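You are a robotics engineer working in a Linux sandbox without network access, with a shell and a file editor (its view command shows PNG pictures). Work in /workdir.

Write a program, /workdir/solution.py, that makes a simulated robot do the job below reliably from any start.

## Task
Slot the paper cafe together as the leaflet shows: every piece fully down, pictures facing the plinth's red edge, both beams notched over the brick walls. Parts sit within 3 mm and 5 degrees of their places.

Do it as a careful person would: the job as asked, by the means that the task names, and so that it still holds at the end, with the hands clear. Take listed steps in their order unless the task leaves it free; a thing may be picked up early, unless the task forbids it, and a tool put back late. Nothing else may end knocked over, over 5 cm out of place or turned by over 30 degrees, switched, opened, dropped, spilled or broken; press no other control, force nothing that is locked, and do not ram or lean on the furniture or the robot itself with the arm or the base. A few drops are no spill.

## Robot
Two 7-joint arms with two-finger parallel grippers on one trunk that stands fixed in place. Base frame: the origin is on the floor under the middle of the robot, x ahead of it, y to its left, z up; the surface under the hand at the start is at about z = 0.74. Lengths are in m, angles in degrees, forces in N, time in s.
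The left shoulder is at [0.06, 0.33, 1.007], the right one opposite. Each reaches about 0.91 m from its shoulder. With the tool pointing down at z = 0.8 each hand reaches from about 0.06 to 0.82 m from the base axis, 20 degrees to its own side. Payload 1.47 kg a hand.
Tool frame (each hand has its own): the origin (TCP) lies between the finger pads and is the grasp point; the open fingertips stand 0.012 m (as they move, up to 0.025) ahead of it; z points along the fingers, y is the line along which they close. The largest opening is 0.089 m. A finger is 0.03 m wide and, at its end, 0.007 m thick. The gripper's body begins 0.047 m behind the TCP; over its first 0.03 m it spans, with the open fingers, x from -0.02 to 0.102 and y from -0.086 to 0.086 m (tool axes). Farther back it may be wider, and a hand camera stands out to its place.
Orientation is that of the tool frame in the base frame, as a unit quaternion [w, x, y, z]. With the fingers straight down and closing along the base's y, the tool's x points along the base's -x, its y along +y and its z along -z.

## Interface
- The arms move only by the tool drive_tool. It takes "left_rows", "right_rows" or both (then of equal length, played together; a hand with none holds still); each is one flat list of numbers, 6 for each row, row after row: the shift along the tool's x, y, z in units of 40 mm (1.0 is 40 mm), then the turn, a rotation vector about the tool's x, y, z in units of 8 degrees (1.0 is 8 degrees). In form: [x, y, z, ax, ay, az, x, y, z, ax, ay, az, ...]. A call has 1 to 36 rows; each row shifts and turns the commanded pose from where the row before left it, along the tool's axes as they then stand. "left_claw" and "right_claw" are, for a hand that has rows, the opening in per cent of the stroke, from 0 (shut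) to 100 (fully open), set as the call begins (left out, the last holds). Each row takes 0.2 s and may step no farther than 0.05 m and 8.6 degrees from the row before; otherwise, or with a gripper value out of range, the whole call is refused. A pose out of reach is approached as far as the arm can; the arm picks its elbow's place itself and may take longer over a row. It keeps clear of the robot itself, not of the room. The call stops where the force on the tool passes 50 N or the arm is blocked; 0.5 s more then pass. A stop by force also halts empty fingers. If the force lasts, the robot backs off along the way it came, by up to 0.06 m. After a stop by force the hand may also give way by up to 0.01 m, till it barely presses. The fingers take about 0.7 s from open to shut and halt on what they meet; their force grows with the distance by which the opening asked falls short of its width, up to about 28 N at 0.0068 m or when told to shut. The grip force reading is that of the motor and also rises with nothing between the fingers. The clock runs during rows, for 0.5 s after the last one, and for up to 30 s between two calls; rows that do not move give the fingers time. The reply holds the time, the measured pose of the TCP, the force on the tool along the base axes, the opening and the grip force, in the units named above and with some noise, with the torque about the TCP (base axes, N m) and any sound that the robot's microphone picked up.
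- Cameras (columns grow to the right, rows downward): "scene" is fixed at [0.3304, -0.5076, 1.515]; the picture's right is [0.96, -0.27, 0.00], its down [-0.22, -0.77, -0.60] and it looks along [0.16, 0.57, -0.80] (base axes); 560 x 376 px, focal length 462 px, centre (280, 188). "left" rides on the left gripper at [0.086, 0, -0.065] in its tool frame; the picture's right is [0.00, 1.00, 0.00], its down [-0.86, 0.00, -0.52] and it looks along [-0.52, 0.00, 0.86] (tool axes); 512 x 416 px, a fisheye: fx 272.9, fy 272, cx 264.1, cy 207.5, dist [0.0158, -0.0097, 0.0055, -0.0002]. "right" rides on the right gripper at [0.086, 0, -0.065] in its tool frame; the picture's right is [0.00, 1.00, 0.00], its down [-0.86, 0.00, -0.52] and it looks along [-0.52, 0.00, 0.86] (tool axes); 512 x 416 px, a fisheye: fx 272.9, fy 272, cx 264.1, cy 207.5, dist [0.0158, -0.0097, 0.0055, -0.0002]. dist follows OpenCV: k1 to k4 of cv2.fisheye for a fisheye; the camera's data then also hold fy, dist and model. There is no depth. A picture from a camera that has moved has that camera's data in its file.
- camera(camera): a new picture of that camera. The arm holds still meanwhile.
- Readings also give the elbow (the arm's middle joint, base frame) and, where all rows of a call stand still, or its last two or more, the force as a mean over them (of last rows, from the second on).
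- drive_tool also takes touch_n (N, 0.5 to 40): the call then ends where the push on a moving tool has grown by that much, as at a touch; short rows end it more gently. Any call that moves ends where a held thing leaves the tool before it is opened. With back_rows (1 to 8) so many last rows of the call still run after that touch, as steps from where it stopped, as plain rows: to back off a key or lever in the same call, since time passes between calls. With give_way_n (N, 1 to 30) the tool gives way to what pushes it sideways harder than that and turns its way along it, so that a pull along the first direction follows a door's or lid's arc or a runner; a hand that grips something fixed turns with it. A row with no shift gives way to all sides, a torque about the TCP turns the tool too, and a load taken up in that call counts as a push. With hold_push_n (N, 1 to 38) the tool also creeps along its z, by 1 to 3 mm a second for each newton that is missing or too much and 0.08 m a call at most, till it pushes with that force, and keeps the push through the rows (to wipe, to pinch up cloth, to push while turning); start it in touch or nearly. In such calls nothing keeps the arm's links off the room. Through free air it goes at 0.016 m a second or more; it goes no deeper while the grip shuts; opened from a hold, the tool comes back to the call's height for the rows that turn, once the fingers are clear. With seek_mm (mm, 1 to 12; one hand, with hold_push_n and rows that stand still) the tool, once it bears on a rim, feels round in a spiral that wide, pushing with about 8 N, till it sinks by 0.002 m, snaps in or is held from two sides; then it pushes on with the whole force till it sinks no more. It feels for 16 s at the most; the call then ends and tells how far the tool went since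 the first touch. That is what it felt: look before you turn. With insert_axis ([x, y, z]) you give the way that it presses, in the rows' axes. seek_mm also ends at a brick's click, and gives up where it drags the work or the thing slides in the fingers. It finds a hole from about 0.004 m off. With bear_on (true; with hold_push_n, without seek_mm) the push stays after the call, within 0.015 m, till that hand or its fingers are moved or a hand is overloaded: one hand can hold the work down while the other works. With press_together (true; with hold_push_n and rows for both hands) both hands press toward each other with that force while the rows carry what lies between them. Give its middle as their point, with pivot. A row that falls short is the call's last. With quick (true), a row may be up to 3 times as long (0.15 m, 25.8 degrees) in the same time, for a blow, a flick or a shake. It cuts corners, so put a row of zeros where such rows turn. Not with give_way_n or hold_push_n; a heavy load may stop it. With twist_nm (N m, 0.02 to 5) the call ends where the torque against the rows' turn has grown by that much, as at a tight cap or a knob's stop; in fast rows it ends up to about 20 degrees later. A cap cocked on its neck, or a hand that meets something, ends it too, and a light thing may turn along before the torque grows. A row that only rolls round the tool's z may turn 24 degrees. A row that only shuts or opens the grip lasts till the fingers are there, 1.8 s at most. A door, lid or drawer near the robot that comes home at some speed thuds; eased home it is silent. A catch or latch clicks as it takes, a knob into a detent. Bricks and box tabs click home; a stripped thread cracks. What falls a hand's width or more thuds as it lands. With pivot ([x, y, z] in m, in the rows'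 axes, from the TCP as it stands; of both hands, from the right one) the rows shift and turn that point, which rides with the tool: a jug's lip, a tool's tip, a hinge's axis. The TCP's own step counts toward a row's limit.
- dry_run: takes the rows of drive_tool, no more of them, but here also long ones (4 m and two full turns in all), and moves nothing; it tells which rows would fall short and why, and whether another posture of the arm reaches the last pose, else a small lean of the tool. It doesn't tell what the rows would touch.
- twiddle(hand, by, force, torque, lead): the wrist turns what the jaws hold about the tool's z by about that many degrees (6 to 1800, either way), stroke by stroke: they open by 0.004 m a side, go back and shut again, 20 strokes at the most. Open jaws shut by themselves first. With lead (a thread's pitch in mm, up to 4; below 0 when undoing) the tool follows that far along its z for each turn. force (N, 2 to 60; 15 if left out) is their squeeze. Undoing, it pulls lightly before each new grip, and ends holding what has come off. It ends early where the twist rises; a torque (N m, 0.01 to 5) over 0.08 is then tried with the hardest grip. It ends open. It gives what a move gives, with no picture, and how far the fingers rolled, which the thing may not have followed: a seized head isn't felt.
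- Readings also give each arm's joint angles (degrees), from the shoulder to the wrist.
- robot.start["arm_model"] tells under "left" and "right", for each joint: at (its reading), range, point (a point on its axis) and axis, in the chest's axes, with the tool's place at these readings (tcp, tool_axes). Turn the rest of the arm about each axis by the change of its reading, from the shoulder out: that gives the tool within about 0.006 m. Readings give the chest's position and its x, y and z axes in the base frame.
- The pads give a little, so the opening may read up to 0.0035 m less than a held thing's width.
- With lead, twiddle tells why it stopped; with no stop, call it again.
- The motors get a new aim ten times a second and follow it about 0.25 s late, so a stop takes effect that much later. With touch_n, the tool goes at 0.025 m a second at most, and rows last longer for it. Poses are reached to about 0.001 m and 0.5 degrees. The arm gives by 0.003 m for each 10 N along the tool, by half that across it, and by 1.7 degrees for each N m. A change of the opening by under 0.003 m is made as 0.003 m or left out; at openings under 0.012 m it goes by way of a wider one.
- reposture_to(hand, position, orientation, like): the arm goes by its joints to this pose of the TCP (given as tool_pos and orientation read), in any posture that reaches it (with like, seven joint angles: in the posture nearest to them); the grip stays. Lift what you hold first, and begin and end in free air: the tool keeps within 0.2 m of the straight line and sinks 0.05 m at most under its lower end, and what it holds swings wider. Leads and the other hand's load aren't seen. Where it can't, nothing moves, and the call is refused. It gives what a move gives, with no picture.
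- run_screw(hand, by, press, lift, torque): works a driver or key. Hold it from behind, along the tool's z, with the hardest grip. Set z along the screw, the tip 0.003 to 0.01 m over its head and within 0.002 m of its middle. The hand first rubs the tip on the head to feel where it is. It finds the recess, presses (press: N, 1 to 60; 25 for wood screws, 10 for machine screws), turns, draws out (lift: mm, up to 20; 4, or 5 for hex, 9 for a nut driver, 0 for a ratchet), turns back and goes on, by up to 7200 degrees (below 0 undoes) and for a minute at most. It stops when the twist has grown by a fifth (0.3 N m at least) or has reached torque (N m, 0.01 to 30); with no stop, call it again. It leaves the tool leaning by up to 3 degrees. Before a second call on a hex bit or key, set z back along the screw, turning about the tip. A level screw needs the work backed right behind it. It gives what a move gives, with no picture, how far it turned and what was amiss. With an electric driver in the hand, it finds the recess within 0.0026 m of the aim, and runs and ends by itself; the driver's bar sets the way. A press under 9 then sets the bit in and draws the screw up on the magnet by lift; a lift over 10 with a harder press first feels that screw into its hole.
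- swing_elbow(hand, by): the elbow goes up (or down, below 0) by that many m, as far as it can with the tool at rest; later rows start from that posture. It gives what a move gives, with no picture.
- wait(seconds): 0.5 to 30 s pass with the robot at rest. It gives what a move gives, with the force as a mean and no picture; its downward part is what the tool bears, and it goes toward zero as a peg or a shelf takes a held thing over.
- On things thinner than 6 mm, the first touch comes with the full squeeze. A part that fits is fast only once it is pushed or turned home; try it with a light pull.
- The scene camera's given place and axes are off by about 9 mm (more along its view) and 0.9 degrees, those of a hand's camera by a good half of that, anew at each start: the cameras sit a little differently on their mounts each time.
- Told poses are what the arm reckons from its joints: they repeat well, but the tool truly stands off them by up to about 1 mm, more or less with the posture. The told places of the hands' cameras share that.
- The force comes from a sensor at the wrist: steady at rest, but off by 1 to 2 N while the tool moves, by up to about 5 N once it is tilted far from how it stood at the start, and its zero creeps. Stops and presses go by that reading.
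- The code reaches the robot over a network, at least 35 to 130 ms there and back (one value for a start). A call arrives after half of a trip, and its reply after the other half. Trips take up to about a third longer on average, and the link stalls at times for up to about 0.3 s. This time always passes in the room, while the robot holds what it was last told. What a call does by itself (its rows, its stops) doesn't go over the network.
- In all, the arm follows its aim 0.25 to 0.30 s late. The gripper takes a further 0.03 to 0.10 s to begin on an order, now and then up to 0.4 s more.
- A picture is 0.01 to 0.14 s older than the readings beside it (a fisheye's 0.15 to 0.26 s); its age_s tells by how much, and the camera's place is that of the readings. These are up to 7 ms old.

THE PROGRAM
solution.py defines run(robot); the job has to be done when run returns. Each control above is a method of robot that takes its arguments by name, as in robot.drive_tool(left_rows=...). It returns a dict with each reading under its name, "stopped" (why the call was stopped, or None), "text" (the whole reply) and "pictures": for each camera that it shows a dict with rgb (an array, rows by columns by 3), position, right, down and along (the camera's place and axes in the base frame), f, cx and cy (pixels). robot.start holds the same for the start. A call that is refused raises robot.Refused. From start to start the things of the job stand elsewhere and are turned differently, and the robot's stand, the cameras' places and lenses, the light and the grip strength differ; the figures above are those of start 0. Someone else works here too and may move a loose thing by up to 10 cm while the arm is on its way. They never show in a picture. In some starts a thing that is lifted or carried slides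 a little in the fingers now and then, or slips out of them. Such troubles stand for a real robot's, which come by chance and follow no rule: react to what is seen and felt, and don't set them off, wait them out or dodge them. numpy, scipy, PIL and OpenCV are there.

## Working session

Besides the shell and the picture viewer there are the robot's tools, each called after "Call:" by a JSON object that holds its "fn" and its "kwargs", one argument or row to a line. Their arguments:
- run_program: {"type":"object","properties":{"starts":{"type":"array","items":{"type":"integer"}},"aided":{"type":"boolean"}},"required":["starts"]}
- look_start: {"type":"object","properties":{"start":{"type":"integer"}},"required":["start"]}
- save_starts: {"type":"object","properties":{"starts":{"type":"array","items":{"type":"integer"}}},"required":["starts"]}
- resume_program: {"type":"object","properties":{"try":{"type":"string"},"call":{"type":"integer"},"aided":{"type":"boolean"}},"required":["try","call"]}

Start 0 reads:
t: 0.0
left_tool_pos: [0.3814, 0.3733, 1.079]
left_orientation: [0.0, 0.0, 1.0, 0.0]
left_force: [0.0, 0.0, 0.0]
left_ft_torque: [0.0, 0.0, 0.0]
left_finger_gap: 0.0888
left_grasp_force: 0.1
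left_joint angles: [-63.8, -42.0, 37.8, 125.0, 24.2, 90.4, 146.3]
left_elbow: [0.0159, 0.1679, 1.2529]
right_tool_pos: [0.462, -0.0259, 1.0901]
right_orientation: [0.0, 0.0, 1.0, 0.0]
right_force: [0.0, 0.0, 0.0]
right_ft_torque: [0.0, 0.0, 0.0]
right_finger_gap: 0.0888
right_grasp_force: 0.0
right_joint angles: [26.2, 5.4, 11.7, 90.5, -1.1, 84.2, -142.1]
right_elbow: [0.1262, -0.286, 1.2939]
chest position: [0.0, 0.0, 1.0071]
chest axes: [[1.0, 0.0004, 0.0], [-0.0004, 1.0, 0.0], [0.0, 0.0, 1.0]]
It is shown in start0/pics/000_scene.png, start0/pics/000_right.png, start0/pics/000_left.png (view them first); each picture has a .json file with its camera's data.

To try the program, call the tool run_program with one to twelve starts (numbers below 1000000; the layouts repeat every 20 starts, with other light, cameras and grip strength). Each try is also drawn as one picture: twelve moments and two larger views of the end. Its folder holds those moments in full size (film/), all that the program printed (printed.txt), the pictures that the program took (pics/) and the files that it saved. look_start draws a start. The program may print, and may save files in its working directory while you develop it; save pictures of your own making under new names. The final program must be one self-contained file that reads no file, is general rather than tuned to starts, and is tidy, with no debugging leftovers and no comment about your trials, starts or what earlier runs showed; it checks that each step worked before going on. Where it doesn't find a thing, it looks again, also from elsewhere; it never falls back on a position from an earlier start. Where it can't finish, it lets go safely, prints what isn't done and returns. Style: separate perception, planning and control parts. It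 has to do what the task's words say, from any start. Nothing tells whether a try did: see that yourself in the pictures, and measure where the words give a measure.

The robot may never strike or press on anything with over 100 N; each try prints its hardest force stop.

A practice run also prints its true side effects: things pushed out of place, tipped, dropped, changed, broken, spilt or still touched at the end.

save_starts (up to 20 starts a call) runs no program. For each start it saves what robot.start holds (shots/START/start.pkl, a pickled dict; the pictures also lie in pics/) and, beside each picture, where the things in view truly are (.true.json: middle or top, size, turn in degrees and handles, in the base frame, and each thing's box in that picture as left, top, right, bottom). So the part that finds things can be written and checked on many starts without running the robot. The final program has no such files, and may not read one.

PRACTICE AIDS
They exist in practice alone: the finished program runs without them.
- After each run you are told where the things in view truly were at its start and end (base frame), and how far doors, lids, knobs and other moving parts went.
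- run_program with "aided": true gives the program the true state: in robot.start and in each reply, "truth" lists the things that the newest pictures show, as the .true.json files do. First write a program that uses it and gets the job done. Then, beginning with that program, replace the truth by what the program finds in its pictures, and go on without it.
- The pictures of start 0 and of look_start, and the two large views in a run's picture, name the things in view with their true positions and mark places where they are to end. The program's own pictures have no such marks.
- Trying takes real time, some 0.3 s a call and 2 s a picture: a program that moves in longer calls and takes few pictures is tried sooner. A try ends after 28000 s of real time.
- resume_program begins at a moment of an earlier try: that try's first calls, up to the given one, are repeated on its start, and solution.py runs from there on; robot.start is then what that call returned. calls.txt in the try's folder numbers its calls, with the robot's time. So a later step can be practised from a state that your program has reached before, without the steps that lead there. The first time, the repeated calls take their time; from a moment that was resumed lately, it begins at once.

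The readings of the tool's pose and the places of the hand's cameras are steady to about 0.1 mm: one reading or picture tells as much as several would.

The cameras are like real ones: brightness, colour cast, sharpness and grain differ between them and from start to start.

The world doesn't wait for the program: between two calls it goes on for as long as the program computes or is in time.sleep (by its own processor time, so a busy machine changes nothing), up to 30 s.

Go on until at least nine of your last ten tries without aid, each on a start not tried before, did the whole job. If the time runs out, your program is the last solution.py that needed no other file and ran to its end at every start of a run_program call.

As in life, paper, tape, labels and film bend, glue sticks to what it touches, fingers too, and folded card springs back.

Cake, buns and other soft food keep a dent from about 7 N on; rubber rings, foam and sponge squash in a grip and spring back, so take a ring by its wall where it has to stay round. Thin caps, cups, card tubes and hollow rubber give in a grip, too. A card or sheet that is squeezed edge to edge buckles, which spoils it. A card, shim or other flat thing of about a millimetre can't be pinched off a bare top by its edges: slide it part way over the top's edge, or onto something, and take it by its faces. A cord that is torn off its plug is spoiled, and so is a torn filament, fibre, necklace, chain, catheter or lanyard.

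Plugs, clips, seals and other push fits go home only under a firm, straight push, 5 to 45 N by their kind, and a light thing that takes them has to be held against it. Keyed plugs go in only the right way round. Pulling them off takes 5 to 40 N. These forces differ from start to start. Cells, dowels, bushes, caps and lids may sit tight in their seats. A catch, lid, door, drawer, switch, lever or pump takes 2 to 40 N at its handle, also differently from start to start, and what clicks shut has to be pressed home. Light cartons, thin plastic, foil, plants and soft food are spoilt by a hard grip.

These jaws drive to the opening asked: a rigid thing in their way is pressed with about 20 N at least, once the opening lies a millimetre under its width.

```bash
cd /workdir; ls -laR . | head -50; for f in start0/pics/*.json; do echo $f; cat $f; echo; done; nproc; free -g; python3 -c "import cv2, scipy, numpy; print(cv2.__version__, scipy.__version__, numpy.__version__)"; pip list 2>/dev/null
```

```text
.:
total 16
drwxr-xr-x  4 agent agent 4096 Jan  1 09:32 .
drwxr-xr-x 22 root  root  4096 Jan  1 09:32 ..
drwxr-xr-x  2 agent agent 4096 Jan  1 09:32 pics
drwxr-xr-x  3 agent agent 4096 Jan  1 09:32 start0

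./pics:
total 8
drwxr-xr-x 2 agent agent 4096 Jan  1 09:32 .
drwxr-xr-x 4 agent agent 4096 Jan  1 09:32 ..

./start0:
total 12
drwxr-xr-x 3 agent agent 4096 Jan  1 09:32 .
drwxr-xr-x 4 agent agent 4096 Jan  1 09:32 ..
drwxr-xr-x 2 agent agent 4096 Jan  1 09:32 pics

./start0/pics:
total 936
drwxr-xr-x 2 agent agent   4096 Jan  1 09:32 .
drwxr-xr-x 3 agent agent   4096 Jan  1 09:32 ..
-rw-r--r-- 1 agent agent    269 Jan  1  1970 000_left.json
-rw-r--r-- 1 agent agent 296816 Jan  1  1970 000_left.png
-rw-r--r-- 1 agent agent    270 Jan  1  1970 000_right.json
-rw-r--r-- 1 agent agent 302742 Jan  1  1970 000_right.png
-rw-r--r-- 1 agent agent    197 Jan  1  1970 000_scene.json
-rw-r--r-- 1 agent agent 333071 Jan  1  1970 000_scene.png
start0/pics/000_left.json
{"position": [0.2949, 0.3736, 1.143], "right": [-0.0006, 1.0, 0.0008], "down": [0.8558, 0.0002, 0.5173], "along": [0.5173, 0.001, -0.8558], "f": 272.9, "cx": 264.1, "cy": 207.5, "fy": 272.0, "dist": [0.0158, -0.0097, 0.0055, -0.0002], "model": "fisheye", "age_s": 0.21}
start0/pics/000_right.json
{"position": [0.3758, -0.0265, 1.154], "right": [-0.001, 1.0, 0.0005], "down": [0.8557, 0.0006, 0.5176], "along": [0.5176, 0.001, -0.8557], "f": 272.9, "cx": 264.1, "cy": 207.5, "fy": 272.0, "dist": [0.0158, -0.0097, 0.0055, -0.0002], "model": "fisheye", "age_s": 0.187}
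start0/pics/000_scene.json
{"position": [0.3304, -0.5076, 1.515], "right": [0.963, -0.2697, 0.0], "down": [-0.2164, -0.7727, -0.5967], "along": [0.1609, 0.5746, -0.8025], "f": 462.4, "cx": 280.0, "cy": 188.0, "age_s": 0.108}
2
               total        used        free      shared  buff/cache   available
Mem:               3           0           3           0           0           3
Swap:              0           0           0
4.12.0 1.16.1 2.3.5
```

View /workdir/start0/pics/000_scene.png

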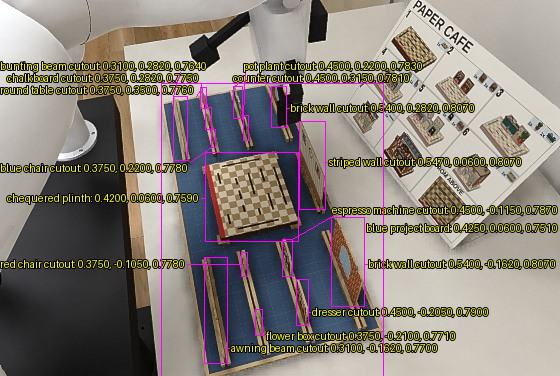

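View /workdir/start0/pics/000_right.png

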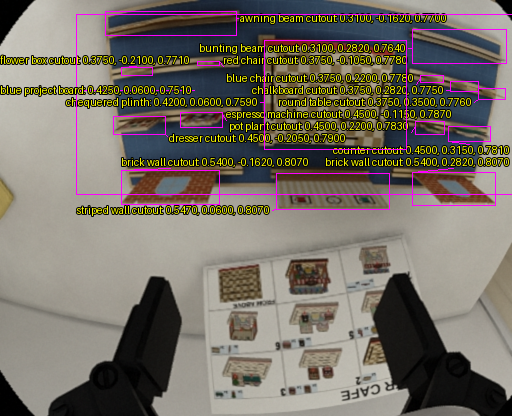

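View /workdir/start0/pics/000_left.png

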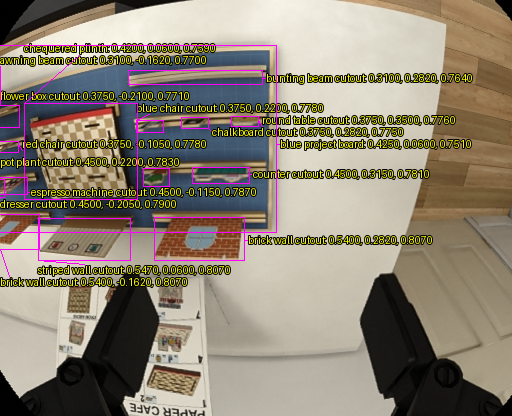

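Call:
{"fn": "save_starts", "kwargs": {
  "starts": [0,1,2,3,4,5,6,7,8,9,10,11,12,13,14,15,16,17,18,19]
}}

```text
shots/0: start.pkl, pics/000_scene.true.json, pics/000_right.true.json, pics/000_left.true.json
shots/1: start.pkl, pics/000_scene.true.json, pics/000_right.true.json, pics/000_left.true.json
shots/2: start.pkl, pics/000_scene.true.json, pics/000_right.true.json, pics/000_left.true.json
shots/3: start.pkl, pics/000_scene.true.json, pics/000_right.true.json, pics/000_left.true.json
shots/4: start.pkl, pics/000_scene.true.json, pics/000_right.true.json, pics/000_left.true.json
shots/5: start.pkl, pics/000_scene.true.json, pics/000_right.true.json, pics/000_left.true.json
shots/6: start.pkl, pics/000_scene.true.json, pics/000_right.true.json, pics/000_left.true.json
shots/7: start.pkl, pics/000_scene.true.json, pics/000_right.true.json, pics/000_left.true.json
shots/8: start.pkl, pics/000_scene.true.json, pics/000_right.true.json, pics/000_left.true.json
shots/9: start.pkl, pics/000_scene.true.json, pics/000_right.true.json, pics/000_left.true.json
shots/10: start.pkl, pics/000_scene.true.json, pics/000_right.true.json, pics/000_left.true.json
shots/11: start.pkl, pics/000_scene.true.json, pics/000_right.true.json, pics/000_left.true.json
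shots/12: start.pkl, pics/000_scene.true.json, pics/000_right.true.json, pics/000_left.true.json
shots/13: start.pkl, pics/000_scene.true.json, pics/000_right.true.json, pics/000_left.true.json
shots/14: start.pkl, pics/000_scene.true.json, pics/000_right.true.json, pics/000_left.true.json
shots/15: start.pkl, pics/000_scene.true.json, pics/000_right.true.json, pics/000_left.true.json
shots/16: start.pkl, pics/000_scene.true.json, pics/000_right.true.json, pics/000_left.true.json
shots/17: start.pkl, pics/000_scene.true.json, pics/000_right.true.json, pics/000_left.true.json
shots/18: start.pkl, pics/000_scene.true.json, pics/000_right.true.json, pics/000_left.true.json
shots/19: start.pkl, pics/000_scene.true.json, pics/000_right.true.json, pics/000_left.true.json
```

```bash
cd /workdir; ls shots/0 shots/0/pics; cat shots/0/pics/000_scene.true.json; echo; python3 -c "
import pickle
d=pickle.load(open('shots/0/start.pkl','rb'))
for k,v in d.items():
    if k=='pictures':
        for c,p in v.items(): print(c,{a:(b if a!='rgb' else b.shape) for a,b in p.items()})
    else: print(k,repr(v))
"
```

```text
shots/0:
pics
start.pkl

shots/0/pics:
000_left.json
000_left.png
000_left.true.json
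000_right.json
000_right.png
000_right.true.json
000_scene.json
000_scene.png
000_scene.true.json
{"time_s": 0.0, "things": [{"name": "espresso machine cutout", "centre": [0.45, -0.115, 0.787], "size": [0.051, 0.003, 0.072], "yaw": -90.0, "tilt": 0, "foot_top_z": [0.751, 0.823], "box": [282, 239, 292, 276]}, {"name": "dresser cutout", "centre": [0.45, -0.205, 0.79], "size": [0.053, 0.003, 0.079], "yaw": -90.0, "tilt": 0, "foot_top_z": [0.751, 0.83], "box": [296, 279, 308, 325]}, {"name": "counter cutout", "centre": [0.45, 0.315, 0.781], "size": [0.08, 0.003, 0.059], "yaw": -90.0, "tilt": 0, "foot_top_z": [0.751, 0.81], "box": [233, 86, 242, 118]}, {"name": "pot plant cutout", "centre": [0.45, 0.22, 0.783], "size": [0.031, 0.003, 0.065], "yaw": -90.0, "tilt": 0, "foot_top_z": [0.751, 0.816], "box": [243, 115, 248, 140]}, {"name": "red chair cutout", "centre": [0.375, -0.105, 0.778], "size": [0.025, 0.003, 0.055], "yaw": -90.0, "tilt": 0, "foot_top_z": [0.751, 0.806], "box": [241, 252, 247, 276]}, {"name": "round table cutout", "centre": [0.375, 0.35, 0.776], "size": [0.037, 0.003, 0.05], "yaw": -90.0, "tilt": 0, "foot_top_z": [0.751, 0.801], "box": [200, 87, 206, 108]}, {"name": "blue chair cutout", "centre": [0.375, 0.22, 0.778], "size": [0.024, 0.003, 0.054], "yaw": -90.0, "tilt": 0, "foot_top_z": [0.751, 0.805], "box": [211, 129, 215, 147]}, {"name": "flower box cutout", "centre": [0.375, -0.21, 0.771], "size": [0.039, 0.003, 0.04], "yaw": -90.0, "tilt": 0, "foot_top_z": [0.751, 0.791], "box": [255, 309, 262, 335]}, {"name": "chalkboard cutout", "centre": [0.375, 0.282, 0.775], "size": [0.031, 0.003, 0.049], "yaw": -90.0, "tilt": 0, "foot_top_z": [0.751, 0.8], "box": [205, 107, 211, 129]}, {"name": "striped wall cutout", "centre": [0.547, 0.06, 0.807], "size": [0.148,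 0.003, 0.112], "yaw": -90.0, "tilt": 0, "foot_top_z": [0.751, 0.862], "box": [299, 121, 325, 209]}, {"name": "brick wall cutout", "centre": [0.54, 0.282, 0.807], "size": [0.12, 0.003, 0.112], "yaw": -90.0, "tilt": 0, "foot_top_z": [0.751, 0.862], "box": [271, 86, 286, 127]}, {"name": "brick wall cutout", "centre": [0.54, -0.162, 0.807], "size": [0.12, 0.003, 0.112], "yaw": -90.0, "tilt": 0, "foot_top_z": [0.751, 0.862], "box": [331, 217, 364, 306]}, {"name": "bunting beam cutout", "centre": [0.31, 0.282, 0.764], "size": [0.182, 0.003, 0.027], "yaw": -90.0, "tilt": 0, "foot_top_z": [0.751, 0.778], "box": [173, 96, 187, 160]}, {"name": "awning beam cutout", "centre": [0.31, -0.162, 0.77], "size": [0.182, 0.003, 0.038], "yaw": -90.0, "tilt": 0, "foot_top_z": [0.751, 0.789], "box": [204, 257, 227, 363]}, {"name": "chequered plinth", "centre": [0.42, 0.06, 0.759], "size": [0.184, 0.15, 0.016], "yaw": -90.0, "tilt": 0, "foot_top_z": [0.751, 0.767], "box": [205, 152, 298, 241]}, {"name": "blue project board", "centre": [0.425, 0.06, 0.751], "size": [0.66, 0.3, 0.022], "yaw": -90.0, "tilt": 0, "foot_top_z": [0.74, 0.762], "box": [161, 83, 383, 376]}]}
stopped None
text 't: 0.0\nleft_tool_pos: [0.3814, 0.3733, 1.079]\nleft_orientation: [0.0, 0.0, 1.0, 0.0]\nleft_force: [0.0, 0.0, 0.0]\nleft_ft_torque: [0.0, 0.0, 0.0]\nleft_finger_gap: 0.0888\nleft_grasp_force: 0.1\nleft_joint angles: [-63.8, -42.0, 37.8, 125.0, 24.2, 90.4, 146.3]\nleft_elbow: [0.0159, 0.1679, 1.2529]\nright_tool_pos: [0.462, -0.0259, 1.0901]\nright_orientation: [0.0, 0.0, 1.0, 0.0]\nright_force: [0.0, 0.0, 0.0]\nright_ft_torque: [0.0, 0.0, 0.0]\nright_finger_gap: 0.0888\nright_grasp_force: 0.0\nright_joint angles: [26.2, 5.4, 11.7, 90.5, -1.1, 84.2, -142.1]\nright_elbow: [0.1262, -0.286, 1.2939]\nchest position: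 [0.0, 0.0, 1.0071]\nchest axes: [[1.0, 0.0004, 0.0], [-0.0004, 1.0, 0.0], [0.0, 0.0, 1.0]]'
t 0.0
left_tool_pos [0.3814, 0.3733, 1.079]
left_orientation [0.0, 0.0, 1.0, 0.0]
left_force [0.0, 0.0, 0.0]
left_ft_torque [0.0, 0.0, 0.0]
left_finger_gap 0.0888
left_grasp_force 0.1
left_joint angles [-63.8, -42.0, 37.8, 125.0, 24.2, 90.4, 146.3]
left_elbow [0.0159, 0.1679, 1.2529]
right_tool_pos [0.462, -0.0259, 1.0901]
right_orientation [0.0, 0.0, 1.0, 0.0]
right_force [0.0, 0.0, 0.0]
right_ft_torque [0.0, 0.0, 0.0]
right_finger_gap 0.0888
right_grasp_force 0.0
right_joint angles [26.2, 5.4, 11.7, 90.5, -1.1, 84.2, -142.1]
right_elbow [0.1262, -0.286, 1.2939]
chest position [0.0, 0.0, 1.0071]
chest axes [[1.0, 0.0004, 0.0], [-0.0004, 1.0, 0.0], [0.0, 0.0, 1.0]]
scene {'position': array([ 0.3304, -0.5076,  1.515 ]), 'right': array([ 0.963 , -0.2697,  0.    ]), 'down': array([-0.2164, -0.7727, -0.5967]), 'along': array([ 0.1609,  0.5746, -0.8025]), 'f': 462.4, 'cx': 280.0, 'cy': 188.0, 'age_s': 0.108, 'rgb': (376, 560, 3)}
right {'position': array([ 0.3758, -0.0265,  1.154 ]), 'right': array([-1.e-03,  1.e+00,  5.e-04]), 'down': array([8.557e-01, 6.000e-04, 5.176e-01]), 'along': array([ 0.5176,  0.001 , -0.8557]), 'f': 272.9, 'cx': 264.1, 'cy': 207.5, 'fy': 272.0, 'dist': array([ 0.0158, -0.0097,  0.0055, -0.0002]), 'model': 'fisheye', 'age_s': 0.187, 'rgb': (416, 512, 3)}
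left {'position': array([0.2949, 0.3736, 1.143 ]), 'right': array([-6.e-04,  1.e+00,  8.e-04]), 'down': array([8.558e-01, 2.000e-04, 5.173e-01]), 'along': array([ 0.5173,  0.001 , -0.8558]), 'f': 272.9, 'cx': 264.1, 'cy': 207.5, 'fy': 272.0, 'dist': array([ 0.0158, -0.0097,  0.0055, -0.0002]), 'model': 'fisheye', 'age_s': 0.21, 'rgb': (416, 512, 3)}
arm_model {'left': {'at': [-63.78, -41.95, 37.78, 124.96, 24.17, 90.38, 146.34], 'range': [[-175.0, 175.0], [-116.0, 118.0], [-175.0, 175.0], [-3.0, 181.0], [-175.0, 175.0], [-95.0, 178.0], [-175.0, 175.0]], 'point': [[0.06, 0.33, 0.0], [0.06, 0.33, 0.0], [-0.0266, 0.1543, 0.2179], [0.0159, 0.1678, 0.2456], [0.3183, 0.3308, 0.3187], [0.3183, 0.3308, 0.3187], [0.3816, 0.3729, 0.2217]], 'axis': [[0.0, 0.0, -1.0], [-0.8971, 0.4419, 0.0], [0.2954, 0.5997, -0.7437], [-0.5077, 0.758, 0.4095], [-0.8325, -0.5539, -0.0069], [-0.554, 0.8326, 0.0001], [-0.0002, -0.0003, 1.0]], 'slides': [False, False, False, False, False, False, False], 'tcp': [0.3816, 0.373, 0.0719], 'tool_axes': [[-1.0, 0.0004, -0.0002], [0.0004, 1.0, 0.0003], [0.0002, 0.0003, -1.0]]}, 'right': {'at': [26.18, 5.38, 11.66, 90.46, -1.09, 84.24, -142.11], 'range': [[-175.0, 175.0], [-116.0, 118.0], [-175.0, 175.0], [-3.0, 181.0], [-175.0, 175.0], [-95.0, 178.0], [-175.0, 175.0]], 'point': [[0.06, -0.33, 0.0], [0.06, -0.33, 0.0], [0.0847, -0.3179, 0.2917], [0.1259, -0.2858, 0.2869], [0.4018, -0.0728, 0.3298], [0.4018, -0.0728, 0.3298], [0.4618, -0.0261, 0.2328]], 'axis': [[0.0, 0.0, 1.0], [-0.4412, 0.8974, 0.0], [0.0842, 0.0414, 0.9956], [-0.6127, 0.7901, 0.019], [0.7851, 0.6113, -0.0999], [-0.6143, 0.7891, 0.0], [0.0003, 0.0003, -1.0]], 'slides': [False, False, False, False, False, False, False], 'tcp': [0.4619, -0.0261, 0.083], 'tool_axes': [[-1.0, -0.0002, -0.0003], [-0.0002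, 1.0, 0.0003], [0.0003, 0.0003, -1.0]]}}
```

```bash
cd /workdir; mkdir -p view; python3 -c "
import pickle, cv2, numpy as np
d=pickle.load(open('shots/0/start.pkl','rb'))
for c in ['scene','left','right']:
    im=d[c]['rgb'][:,:,::-1]
    cv2.imwrite(f'view/s0_{c}.png',cv2.resize(im,None,fx=3,fy=3,interpolation=cv2.INTER_CUBIC))
ims=[pickle.load(open(f'shots/{i}/start.pkl','rb'))['scene']['rgb'][:,:,::-1] for i in range(20)]
print([i.shape for i in ims])
ims=[cv2.resize(i,(480,322)) for i in ims]
cv2.imwrite('view/all_scene.png',np.vstack([np.hstack(ims[r*4:r*4+4]) for r in range(5)]))
"
python3 -c "
import json,pickle
for i in range(20):
    T={}
    for c in ['scene','left','right']:
        for t in json.load(open(f'shots/{i}/pics/000_{c}.true.json'))['things']:
            T[(t['name'],tuple(t['centre']))]=t
    d=pickle.load(open(f'shots/{i}/start.pkl','rb'))
    print(i,len(T),d['left_tool_pos'],d['right_tool_pos'],d['chest position'],d['scene']['position'])
    for k in sorted(T):
        t=T[k]
        if i<4 or 'plinth' in k[0] or 'project' in k[0]: print('   ',t['name'],t['centre'],t['size'],t['yaw'],t['tilt'],t['foot_top_z'])
"
```

```text
Traceback (most recent call last):
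  File "<string>", line 5, in <module>
    im=d[c]['rgb'][:,:,::-1]
       ~^^^
KeyError: 'scene'
Traceback (most recent call last):
  File "<string>", line 9, in <module>
    print(i,len(T),d['left_tool_pos'],d['right_tool_pos'],d['chest position'],d['scene']['position'])
                                                                              ~^^^^^^^^^
KeyError: 'scene'
```

View /workdir/view/s0_scene.png

```text
The path /workdir/view/s0_scene.png does not exist. Please provide a valid path.
```

View /workdir/view/all_scene.png

```text
The path /workdir/view/all_scene.png does not exist. Please provide a valid path.
```

```bash
cd /workdir; mkdir -p view; python3 -c "
import pickle, cv2, numpy as np
d=pickle.load(open('shots/0/start.pkl','rb'))['pictures']
for c in ['scene','left','right']:
    im=d[c]['rgb'][:,:,::-1]
    cv2.imwrite(f'view/s0_{c}.png',cv2.resize(im,None,fx=3,fy=3,interpolation=cv2.INTER_CUBIC))
ims=[pickle.load(open(f'shots/{i}/start.pkl','rb'))['pictures']['scene']['rgb'][:,:,::-1] for i in range(20)]
print([i.shape for i in ims])
ims=[cv2.resize(i,(480,322)) for i in ims]
cv2.imwrite('view/all_scene.png',np.vstack([np.hstack(ims[r*4:r*4+4]) for r in range(5)]))
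"
python3 -c "
import json,pickle
for i in range(20):
    T={}
    for c in ['scene','left','right']:
        for t in json.load(open(f'shots/{i}/pics/000_{c}.true.json'))['things']:
            T[(t['name'],tuple(t['centre']))]=t
    d=pickle.load(open(f'shots/{i}/start.pkl','rb'))
    print(i,len(T),d['left_tool_pos'],d['right_tool_pos'],d['chest position'],d['pictures']['scene']['position'])
    for k in sorted(T):
        t=T[k]
        if i<4 or 'plinth' in k[0] or 'project' in k[0]: print('   ',t['name'],t['centre'],t['size'],t['yaw'],t['tilt'],t['foot_top_z'])
"
```

```text
[(376, 560, 3), (376, 560, 3), (376, 560, 3), (376, 560, 3), (376, 560, 3), (376, 560, 3), (376, 560, 3), (376, 560, 3), (376, 560, 3), (376, 560, 3), (376, 560, 3), (376, 560, 3), (376, 560, 3), (376, 560, 3), (376, 560, 3), (376, 560, 3), (376, 560, 3), (376, 560, 3), (376, 560, 3), (376, 560, 3)]
0 16 [0.3814, 0.3733, 1.079] [0.462, -0.0259, 1.0901] [0.0, 0.0, 1.0071] [ 0.3304 -0.5076  1.515 ]
    awning beam cutout [0.31, -0.162, 0.77] [0.182, 0.003, 0.038] -90.0 0 [0.751, 0.789]
    blue chair cutout [0.375, 0.22, 0.778] [0.024, 0.003, 0.054] -90.0 0 [0.751, 0.805]
    blue project board [0.425, 0.06, 0.751] [0.66, 0.3, 0.022] -90.0 0 [0.74, 0.762]
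    brick wall cutout [0.54, -0.162, 0.807] [0.12, 0.003, 0.112] -90.0 0 [0.751, 0.862]
    brick wall cutout [0.54, 0.282, 0.807] [0.12, 0.003, 0.112] -90.0 0 [0.751, 0.862]
    bunting beam cutout [0.31, 0.282, 0.764] [0.182, 0.003, 0.027] -90.0 0 [0.751, 0.778]
    chalkboard cutout [0.375, 0.282, 0.775] [0.031, 0.003, 0.049] -90.0 0 [0.751, 0.8]
    chequered plinth [0.42, 0.06, 0.759] [0.184, 0.15, 0.016] -90.0 0 [0.751, 0.767]
    counter cutout [0.45, 0.315, 0.781] [0.08, 0.003, 0.059] -90.0 0 [0.751, 0.81]
    dresser cutout [0.45, -0.205, 0.79] [0.053, 0.003, 0.079] -90.0 0 [0.751, 0.83]
    espresso machine cutout [0.45, -0.115, 0.787] [0.051, 0.003, 0.072] -90.0 0 [0.751, 0.823]
    flower box cutout [0.375, -0.21, 0.771] [0.039, 0.003, 0.04] -90.0 0 [0.751, 0.791]
    pot plant cutout [0.45, 0.22, 0.783] [0.031, 0.003, 0.065] -90.0 0 [0.751, 0.816]
    red chair cutout [0.375, -0.105, 0.778] [0.025, 0.003, 0.055] -90.0 0 [0.751, 0.806]
    round table cutout [0.375, 0.35, 0.776] [0.037, 0.003, 0.05] -90.0 0 [0.751, 0.801]
    striped wall cutout [0.547, 0.06, 0.807] [0.148, 0.003, 0.112] -90.0 0 [0.751, 0.862]
1 16 [0.4467, 0.1193, 1.0042] [0.3971, -0.2375, 1.0497] [0.0002, 0.0001, 1.0069] [-0.0286  0.6569  2.1746]
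    awning beam cutout [0.46, -0.312, 0.77] [0.182, 0.003, 0.038] -90.0 0 [0.751, 0.789]
    blue chair cutout [0.525, 0.07, 0.778] [0.024, 0.003, 0.054] -90.0 0 [0.751, 0.805]
    blue project board [0.575, -0.09, 0.751] [0.66, 0.3, 0.022] -90.0 0 [0.74, 0.762]
    brick wall cutout [0.69, -0.312, 0.807] [0.12, 0.003, 0.112] -90.0 0 [0.751, 0.862]
    brick wall cutout [0.69, 0.132, 0.807] [0.12, 0.003, 0.112] -90.0 0 [0.751, 0.862]
    bunting beam cutout [0.46, 0.132, 0.764] [0.182, 0.003, 0.027] -90.0 0 [0.751, 0.778]
    chalkboard cutout [0.525, 0.132, 0.775] [0.031, 0.003, 0.049] -90.0 0 [0.751, 0.8]
    chequered plinth [0.57, -0.09, 0.759] [0.184, 0.15, 0.016] -90.0 0 [0.751, 0.767]
    counter cutout [0.6, 0.165, 0.781] [0.08, 0.003, 0.059] -90.0 0 [0.751, 0.81]
    dresser cutout [0.6, -0.355, 0.79] [0.053, 0.003, 0.079] -90.0 0 [0.751, 0.83]
    espresso machine cutout [0.6, -0.265, 0.787] [0.051, 0.003, 0.072] -90.0 0 [0.751, 0.823]
    flower box cutout [0.525, -0.36, 0.771] [0.039, 0.003, 0.04] -90.0 0 [0.751, 0.791]
    pot plant cutout [0.6, 0.07, 0.783] [0.031, 0.003, 0.065] -90.0 0 [0.751, 0.816]
    red chair cutout [0.525, -0.255, 0.778] [0.025, 0.003, 0.055] -90.0 0 [0.751, 0.806]
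    round table cutout [0.525, 0.2, 0.776] [0.037, 0.003, 0.05] -90.0 0 [0.751, 0.801]
    striped wall cutout [0.697, -0.09, 0.807] [0.148, 0.003, 0.112] -90.0 0 [0.751, 0.862]
2 16 [0.3708, 0.2768, 1.0971] [0.4546, -0.0843, 1.0167] [-0.0001, 0.0, 1.007] [ 0.2952 -0.6898  1.3178]
    awning beam cutout [0.31, -0.212, 0.77] [0.182, 0.003, 0.038] -90.0 0 [0.751, 0.789]
    blue chair cutout [0.375, 0.17, 0.778] [0.024, 0.003, 0.054] -90.0 0 [0.751, 0.805]
    blue project board [0.425, 0.01, 0.751] [0.66, 0.3, 0.022] -90.0 0 [0.74, 0.762]
    brick wall cutout [0.54, -0.212, 0.807] [0.12, 0.003, 0.112] -90.0 0 [0.751, 0.862]
    brick wall cutout [0.54, 0.232, 0.807] [0.12, 0.003, 0.112] -90.0 0 [0.751, 0.862]
    bunting beam cutout [0.31, 0.232, 0.764] [0.182, 0.003, 0.027] -90.0 0 [0.751, 0.778]
    chalkboard cutout [0.375, 0.232, 0.775] [0.031, 0.003, 0.049] -90.0 0 [0.751, 0.8]
    chequered plinth [0.42, 0.01, 0.759] [0.184, 0.15, 0.016] -90.0 0 [0.751, 0.767]
    counter cutout [0.45, 0.265, 0.781] [0.08, 0.003, 0.059] -90.0 0 [0.751, 0.81]
    dresser cutout [0.45, -0.255, 0.79] [0.053, 0.003, 0.079] -90.0 0 [0.751, 0.83]
    espresso machine cutout [0.45, -0.165, 0.787] [0.051, 0.003, 0.072] -90.0 0 [0.751, 0.823]
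    flower box cutout [0.375, -0.26, 0.771] [0.039, 0.003, 0.04] -90.0 0 [0.751, 0.791]
    pot plant cutout [0.45, 0.17, 0.783] [0.031, 0.003, 0.065] -90.0 0 [0.751, 0.816]
    red chair cutout [0.375, -0.155, 0.778] [0.025, 0.003, 0.055] -90.0 0 [0.751, 0.806]
    round table cutout [0.375, 0.3, 0.776] [0.037, 0.003, 0.05] -90.0 0 [0.751, 0.801]
    striped wall cutout [0.547, 0.01, 0.807] [0.148, 0.003, 0.112] -90.0 0 [0.751, 0.862]
3 16 [0.4472, 0.1192, 1.0085] [0.4087, -0.2174, 1.0245] [0.0, -0.0, 1.007] [ 0.1439 -0.1827  1.7432]
    awning beam cutout [0.31, -0.312, 0.77] [0.182, 0.003, 0.038] -90.0 0 [0.751, 0.789]
    blue chair cutout [0.375, 0.07, 0.778] [0.024, 0.003, 0.054] -90.0 0 [0.751, 0.805]
    blue project board [0.425, -0.09, 0.751] [0.66, 0.3, 0.022] -90.0 0 [0.74, 0.762]
    brick wall cutout [0.54, -0.312, 0.807] [0.12, 0.003, 0.112] -90.0 0 [0.751, 0.862]
    brick wall cutout [0.54, 0.132, 0.807] [0.12, 0.003, 0.112] -90.0 0 [0.751, 0.862]
    bunting beam cutout [0.31, 0.132, 0.764] [0.182, 0.003, 0.027] -90.0 0 [0.751, 0.778]
    chalkboard cutout [0.375, 0.132, 0.775] [0.031, 0.003, 0.049] -90.0 0 [0.751, 0.8]
    chequered plinth [0.42, -0.09, 0.759] [0.184, 0.15, 0.016] -90.0 0 [0.751, 0.767]
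    counter cutout [0.45, 0.165, 0.781] [0.08, 0.003, 0.059] -90.0 0 [0.751, 0.81]
    dresser cutout [0.45, -0.355, 0.79] [0.053, 0.003, 0.079] -90.0 0 [0.751, 0.83]
    espresso machine cutout [0.45, -0.265, 0.787] [0.051, 0.003, 0.072] -90.0 0 [0.751, 0.823]
    flower box cutout [0.375, -0.36, 0.771] [0.039, 0.003, 0.04] -90.0 0 [0.751, 0.791]
    pot plant cutout [0.45, 0.07, 0.783] [0.031, 0.003, 0.065] -90.0 0 [0.751, 0.816]
    red chair cutout [0.375, -0.255, 0.778] [0.025, 0.003, 0.055] -90.0 0 [0.751, 0.806]
    round table cutout [0.375, 0.2, 0.776] [0.037, 0.003, 0.05] -90.0 0 [0.751, 0.801]
    striped wall cutout [0.547, -0.09, 0.807] [0.148, 0.003, 0.112] -90.0 0 [0.751, 0.862]
4 16 [0.4327, 0.2985, 1.0093] [0.3843, -0.0745, 1.0648] [0.0, 0.0002, 1.007] [ 0.257  -0.5804  1.3507]
    blue project board [0.525, 0.06, 0.751] [0.66, 0.3, 0.022] -90.0 0 [0.74, 0.762]
    chequered plinth [0.52, 0.06, 0.759] [0.184, 0.15, 0.016] -90.0 0 [0.751, 0.767]
5 16 [0.4333, 0.1628, 1.0247] [0.4339, -0.1614, 1.0273] [0.0001, 0.0, 1.007] [ 0.161  -1.1396  2.0347]
    blue project board [0.525, -0.09, 0.751] [0.66, 0.3, 0.022] -90.0 0 [0.74, 0.762]
    chequered plinth [0.52, -0.09, 0.759] [0.184, 0.15, 0.016] -90.0 0 [0.751, 0.767]
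6 16 [0.4091, 0.2169, 1.0845] [0.371, -0.1256, 1.0776] [0.0001, -0.0, 1.007] [0.1574 0.8067 2.231 ]
    blue project board [0.525, -0.04, 0.751] [0.66, 0.3, 0.022] -90.0 0 [0.74, 0.762]
    chequered plinth [0.52, -0.04, 0.759] [0.184, 0.15, 0.016] -90.0 0 [0.751, 0.767]
7 16 [0.3512, 0.1733, 1.0967] [0.3648, -0.1424, 1.0968] [0.0, 0.0001, 1.0071] [ 0.2633 -0.6986  1.341 ]
    blue project board [0.575, -0.04, 0.751] [0.66, 0.3, 0.022] -90.0 0 [0.74, 0.762]
    chequered plinth [0.57, -0.04, 0.759] [0.184, 0.15, 0.016] -90.0 0 [0.751, 0.767]
8 16 [0.3633, 0.287, 1.0997] [0.3777, -0.1036, 1.0869] [0.0001, 0.0, 1.0069] [ 0.3835 -0.5889  1.3776]
    blue project board [0.575, 0.06, 0.751] [0.66, 0.3, 0.022] -90.0 0 [0.74, 0.762]
    chequered plinth [0.57, 0.06, 0.759] [0.184, 0.15, 0.016] -90.0 0 [0.751, 0.767]
9 16 [0.4242, 0.1848, 1.0393] [0.4473, -0.1211, 1.0299] [-0.0, 0.0002, 1.007] [-0.0159 -0.9171  1.5433]
    blue project board [0.475, -0.04, 0.751] [0.66, 0.3, 0.022] -90.0 0 [0.74, 0.762]
    chequered plinth [0.47, -0.04, 0.759] [0.184, 0.15, 0.016] -90.0 0 [0.751, 0.767]
10 16 [0.404, 0.2259, 1.055] [0.3737, -0.117, 1.0921] [-0.0, -0.0001, 1.0068] [ 0.2381 -0.6561  1.3868]
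    blue project board [0.425, 0.01, 0.751] [0.66, 0.3, 0.022] -90.0 0 [0.74, 0.762]
    chequered plinth [0.42, 0.01, 0.759] [0.184, 0.15, 0.016] -90.0 0 [0.751, 0.767]
11 16 [0.4459, 0.1206, 1.0026] [0.4121, -0.2093, 1.0812] [-0.0, -0.0001, 1.0071] [ 0.0119 -0.1833  1.9939]
    blue project board [0.475, -0.09, 0.751] [0.66, 0.3, 0.022] -90.0 0 [0.74, 0.762]
    chequered plinth [0.47, -0.09, 0.759] [0.184, 0.15, 0.016] -90.0 0 [0.751, 0.767]
12 16 [0.6171, 0.2476, 0.9936] [0.4836, -0.227, 1.0037] [-0.0001, -0.0, 1.007] [0.193  0.2966 1.5516]
    blue project board [0.575, -0.09, 0.751] [0.66, 0.3, 0.022] -90.0 0 [0.74, 0.762]
    chequered plinth [0.57, -0.09, 0.759] [0.184, 0.15, 0.016] -90.0 0 [0.751, 0.767]
13 16 [0.4305, 0.17, 1.0649] [0.4468, -0.1221, 1.049] [-0.0001, -0.0, 1.007] [ 0.154  -0.5711  1.4831]
    blue project board [0.475, -0.04, 0.751] [0.66, 0.3, 0.022] -90.0 0 [0.74, 0.762]
    chequered plinth [0.47, -0.04, 0.759] [0.184, 0.15, 0.016] -90.0 0 [0.751, 0.767]
14 16 [0.4207, 0.1927, 1.0663] [0.4267, -0.1799, 1.0666] [0.0002, 0.0002, 1.0071] [ 0.3744 -0.7327  1.3346]
    blue project board [0.525, -0.04, 0.751] [0.66, 0.3, 0.022] -90.0 0 [0.74, 0.762]
    chequered plinth [0.52, -0.04, 0.759] [0.184, 0.15, 0.016] -90.0 0 [0.751, 0.767]
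15 16 [0.3968, 0.2378, 1.0635] [0.3776, -0.1038, 1.0718] [0.0001, 0.0001, 1.0069] [ 0.3206 -0.6048  1.4195]
    blue project board [0.525, 0.01, 0.751] [0.66, 0.3, 0.022] -90.0 0 [0.74, 0.762]
    chequered plinth [0.52, 0.01, 0.759] [0.184, 0.15, 0.016] -90.0 0 [0.751, 0.767]
16 16 [0.4101, 0.3617, 1.0828] [0.4576, -0.0691, 1.016] [-0.0, -0.0001, 1.0072] [-0.0807  1.0293  2.0451]
    blue project board [0.475, 0.06, 0.751] [0.66, 0.3, 0.022] -90.0 0 [0.74, 0.762]
    chequered plinth [0.47, 0.06, 0.759] [0.184, 0.15, 0.016] -90.0 0 [0.751, 0.767]
17 16 [0.4315, 0.1664, 1.0617] [0.4198, -0.1941, 1.0479] [0.0, 0.0, 1.0071] [0.1308 0.593  1.8603]
    blue project board [0.425, -0.04, 0.751] [0.66, 0.3, 0.022] -90.0 0 [0.74, 0.762]
    chequered plinth [0.42, -0.04, 0.759] [0.184, 0.15, 0.016] -90.0 0 [0.751, 0.767]
18 16 [0.4312, 0.3555, 0.9978] [0.3875, -0.0598, 1.0584] [0.0001, 0.0002, 1.0071] [ 0.4656 -0.4948  1.5494]
    blue project board [0.525, 0.06, 0.751] [0.66, 0.3, 0.022] -90.0 0 [0.74, 0.762]
    chequered plinth [0.52, 0.06, 0.759] [0.184, 0.15, 0.016] -90.0 0 [0.751, 0.767]
19 16 [0.4325, 0.1646, 0.9919] [0.3849, -0.2561, 1.0987] [-0.0, -0.0001, 1.0069] [0.4337 0.3477 1.5763]
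    blue project board [0.575, -0.14, 0.751] [0.66, 0.3, 0.022] -90.0 0 [0.74, 0.762]
    chequered plinth [0.57, -0.14, 0.759] [0.184, 0.15, 0.016] -90.0 0 [0.751, 0.767]
```

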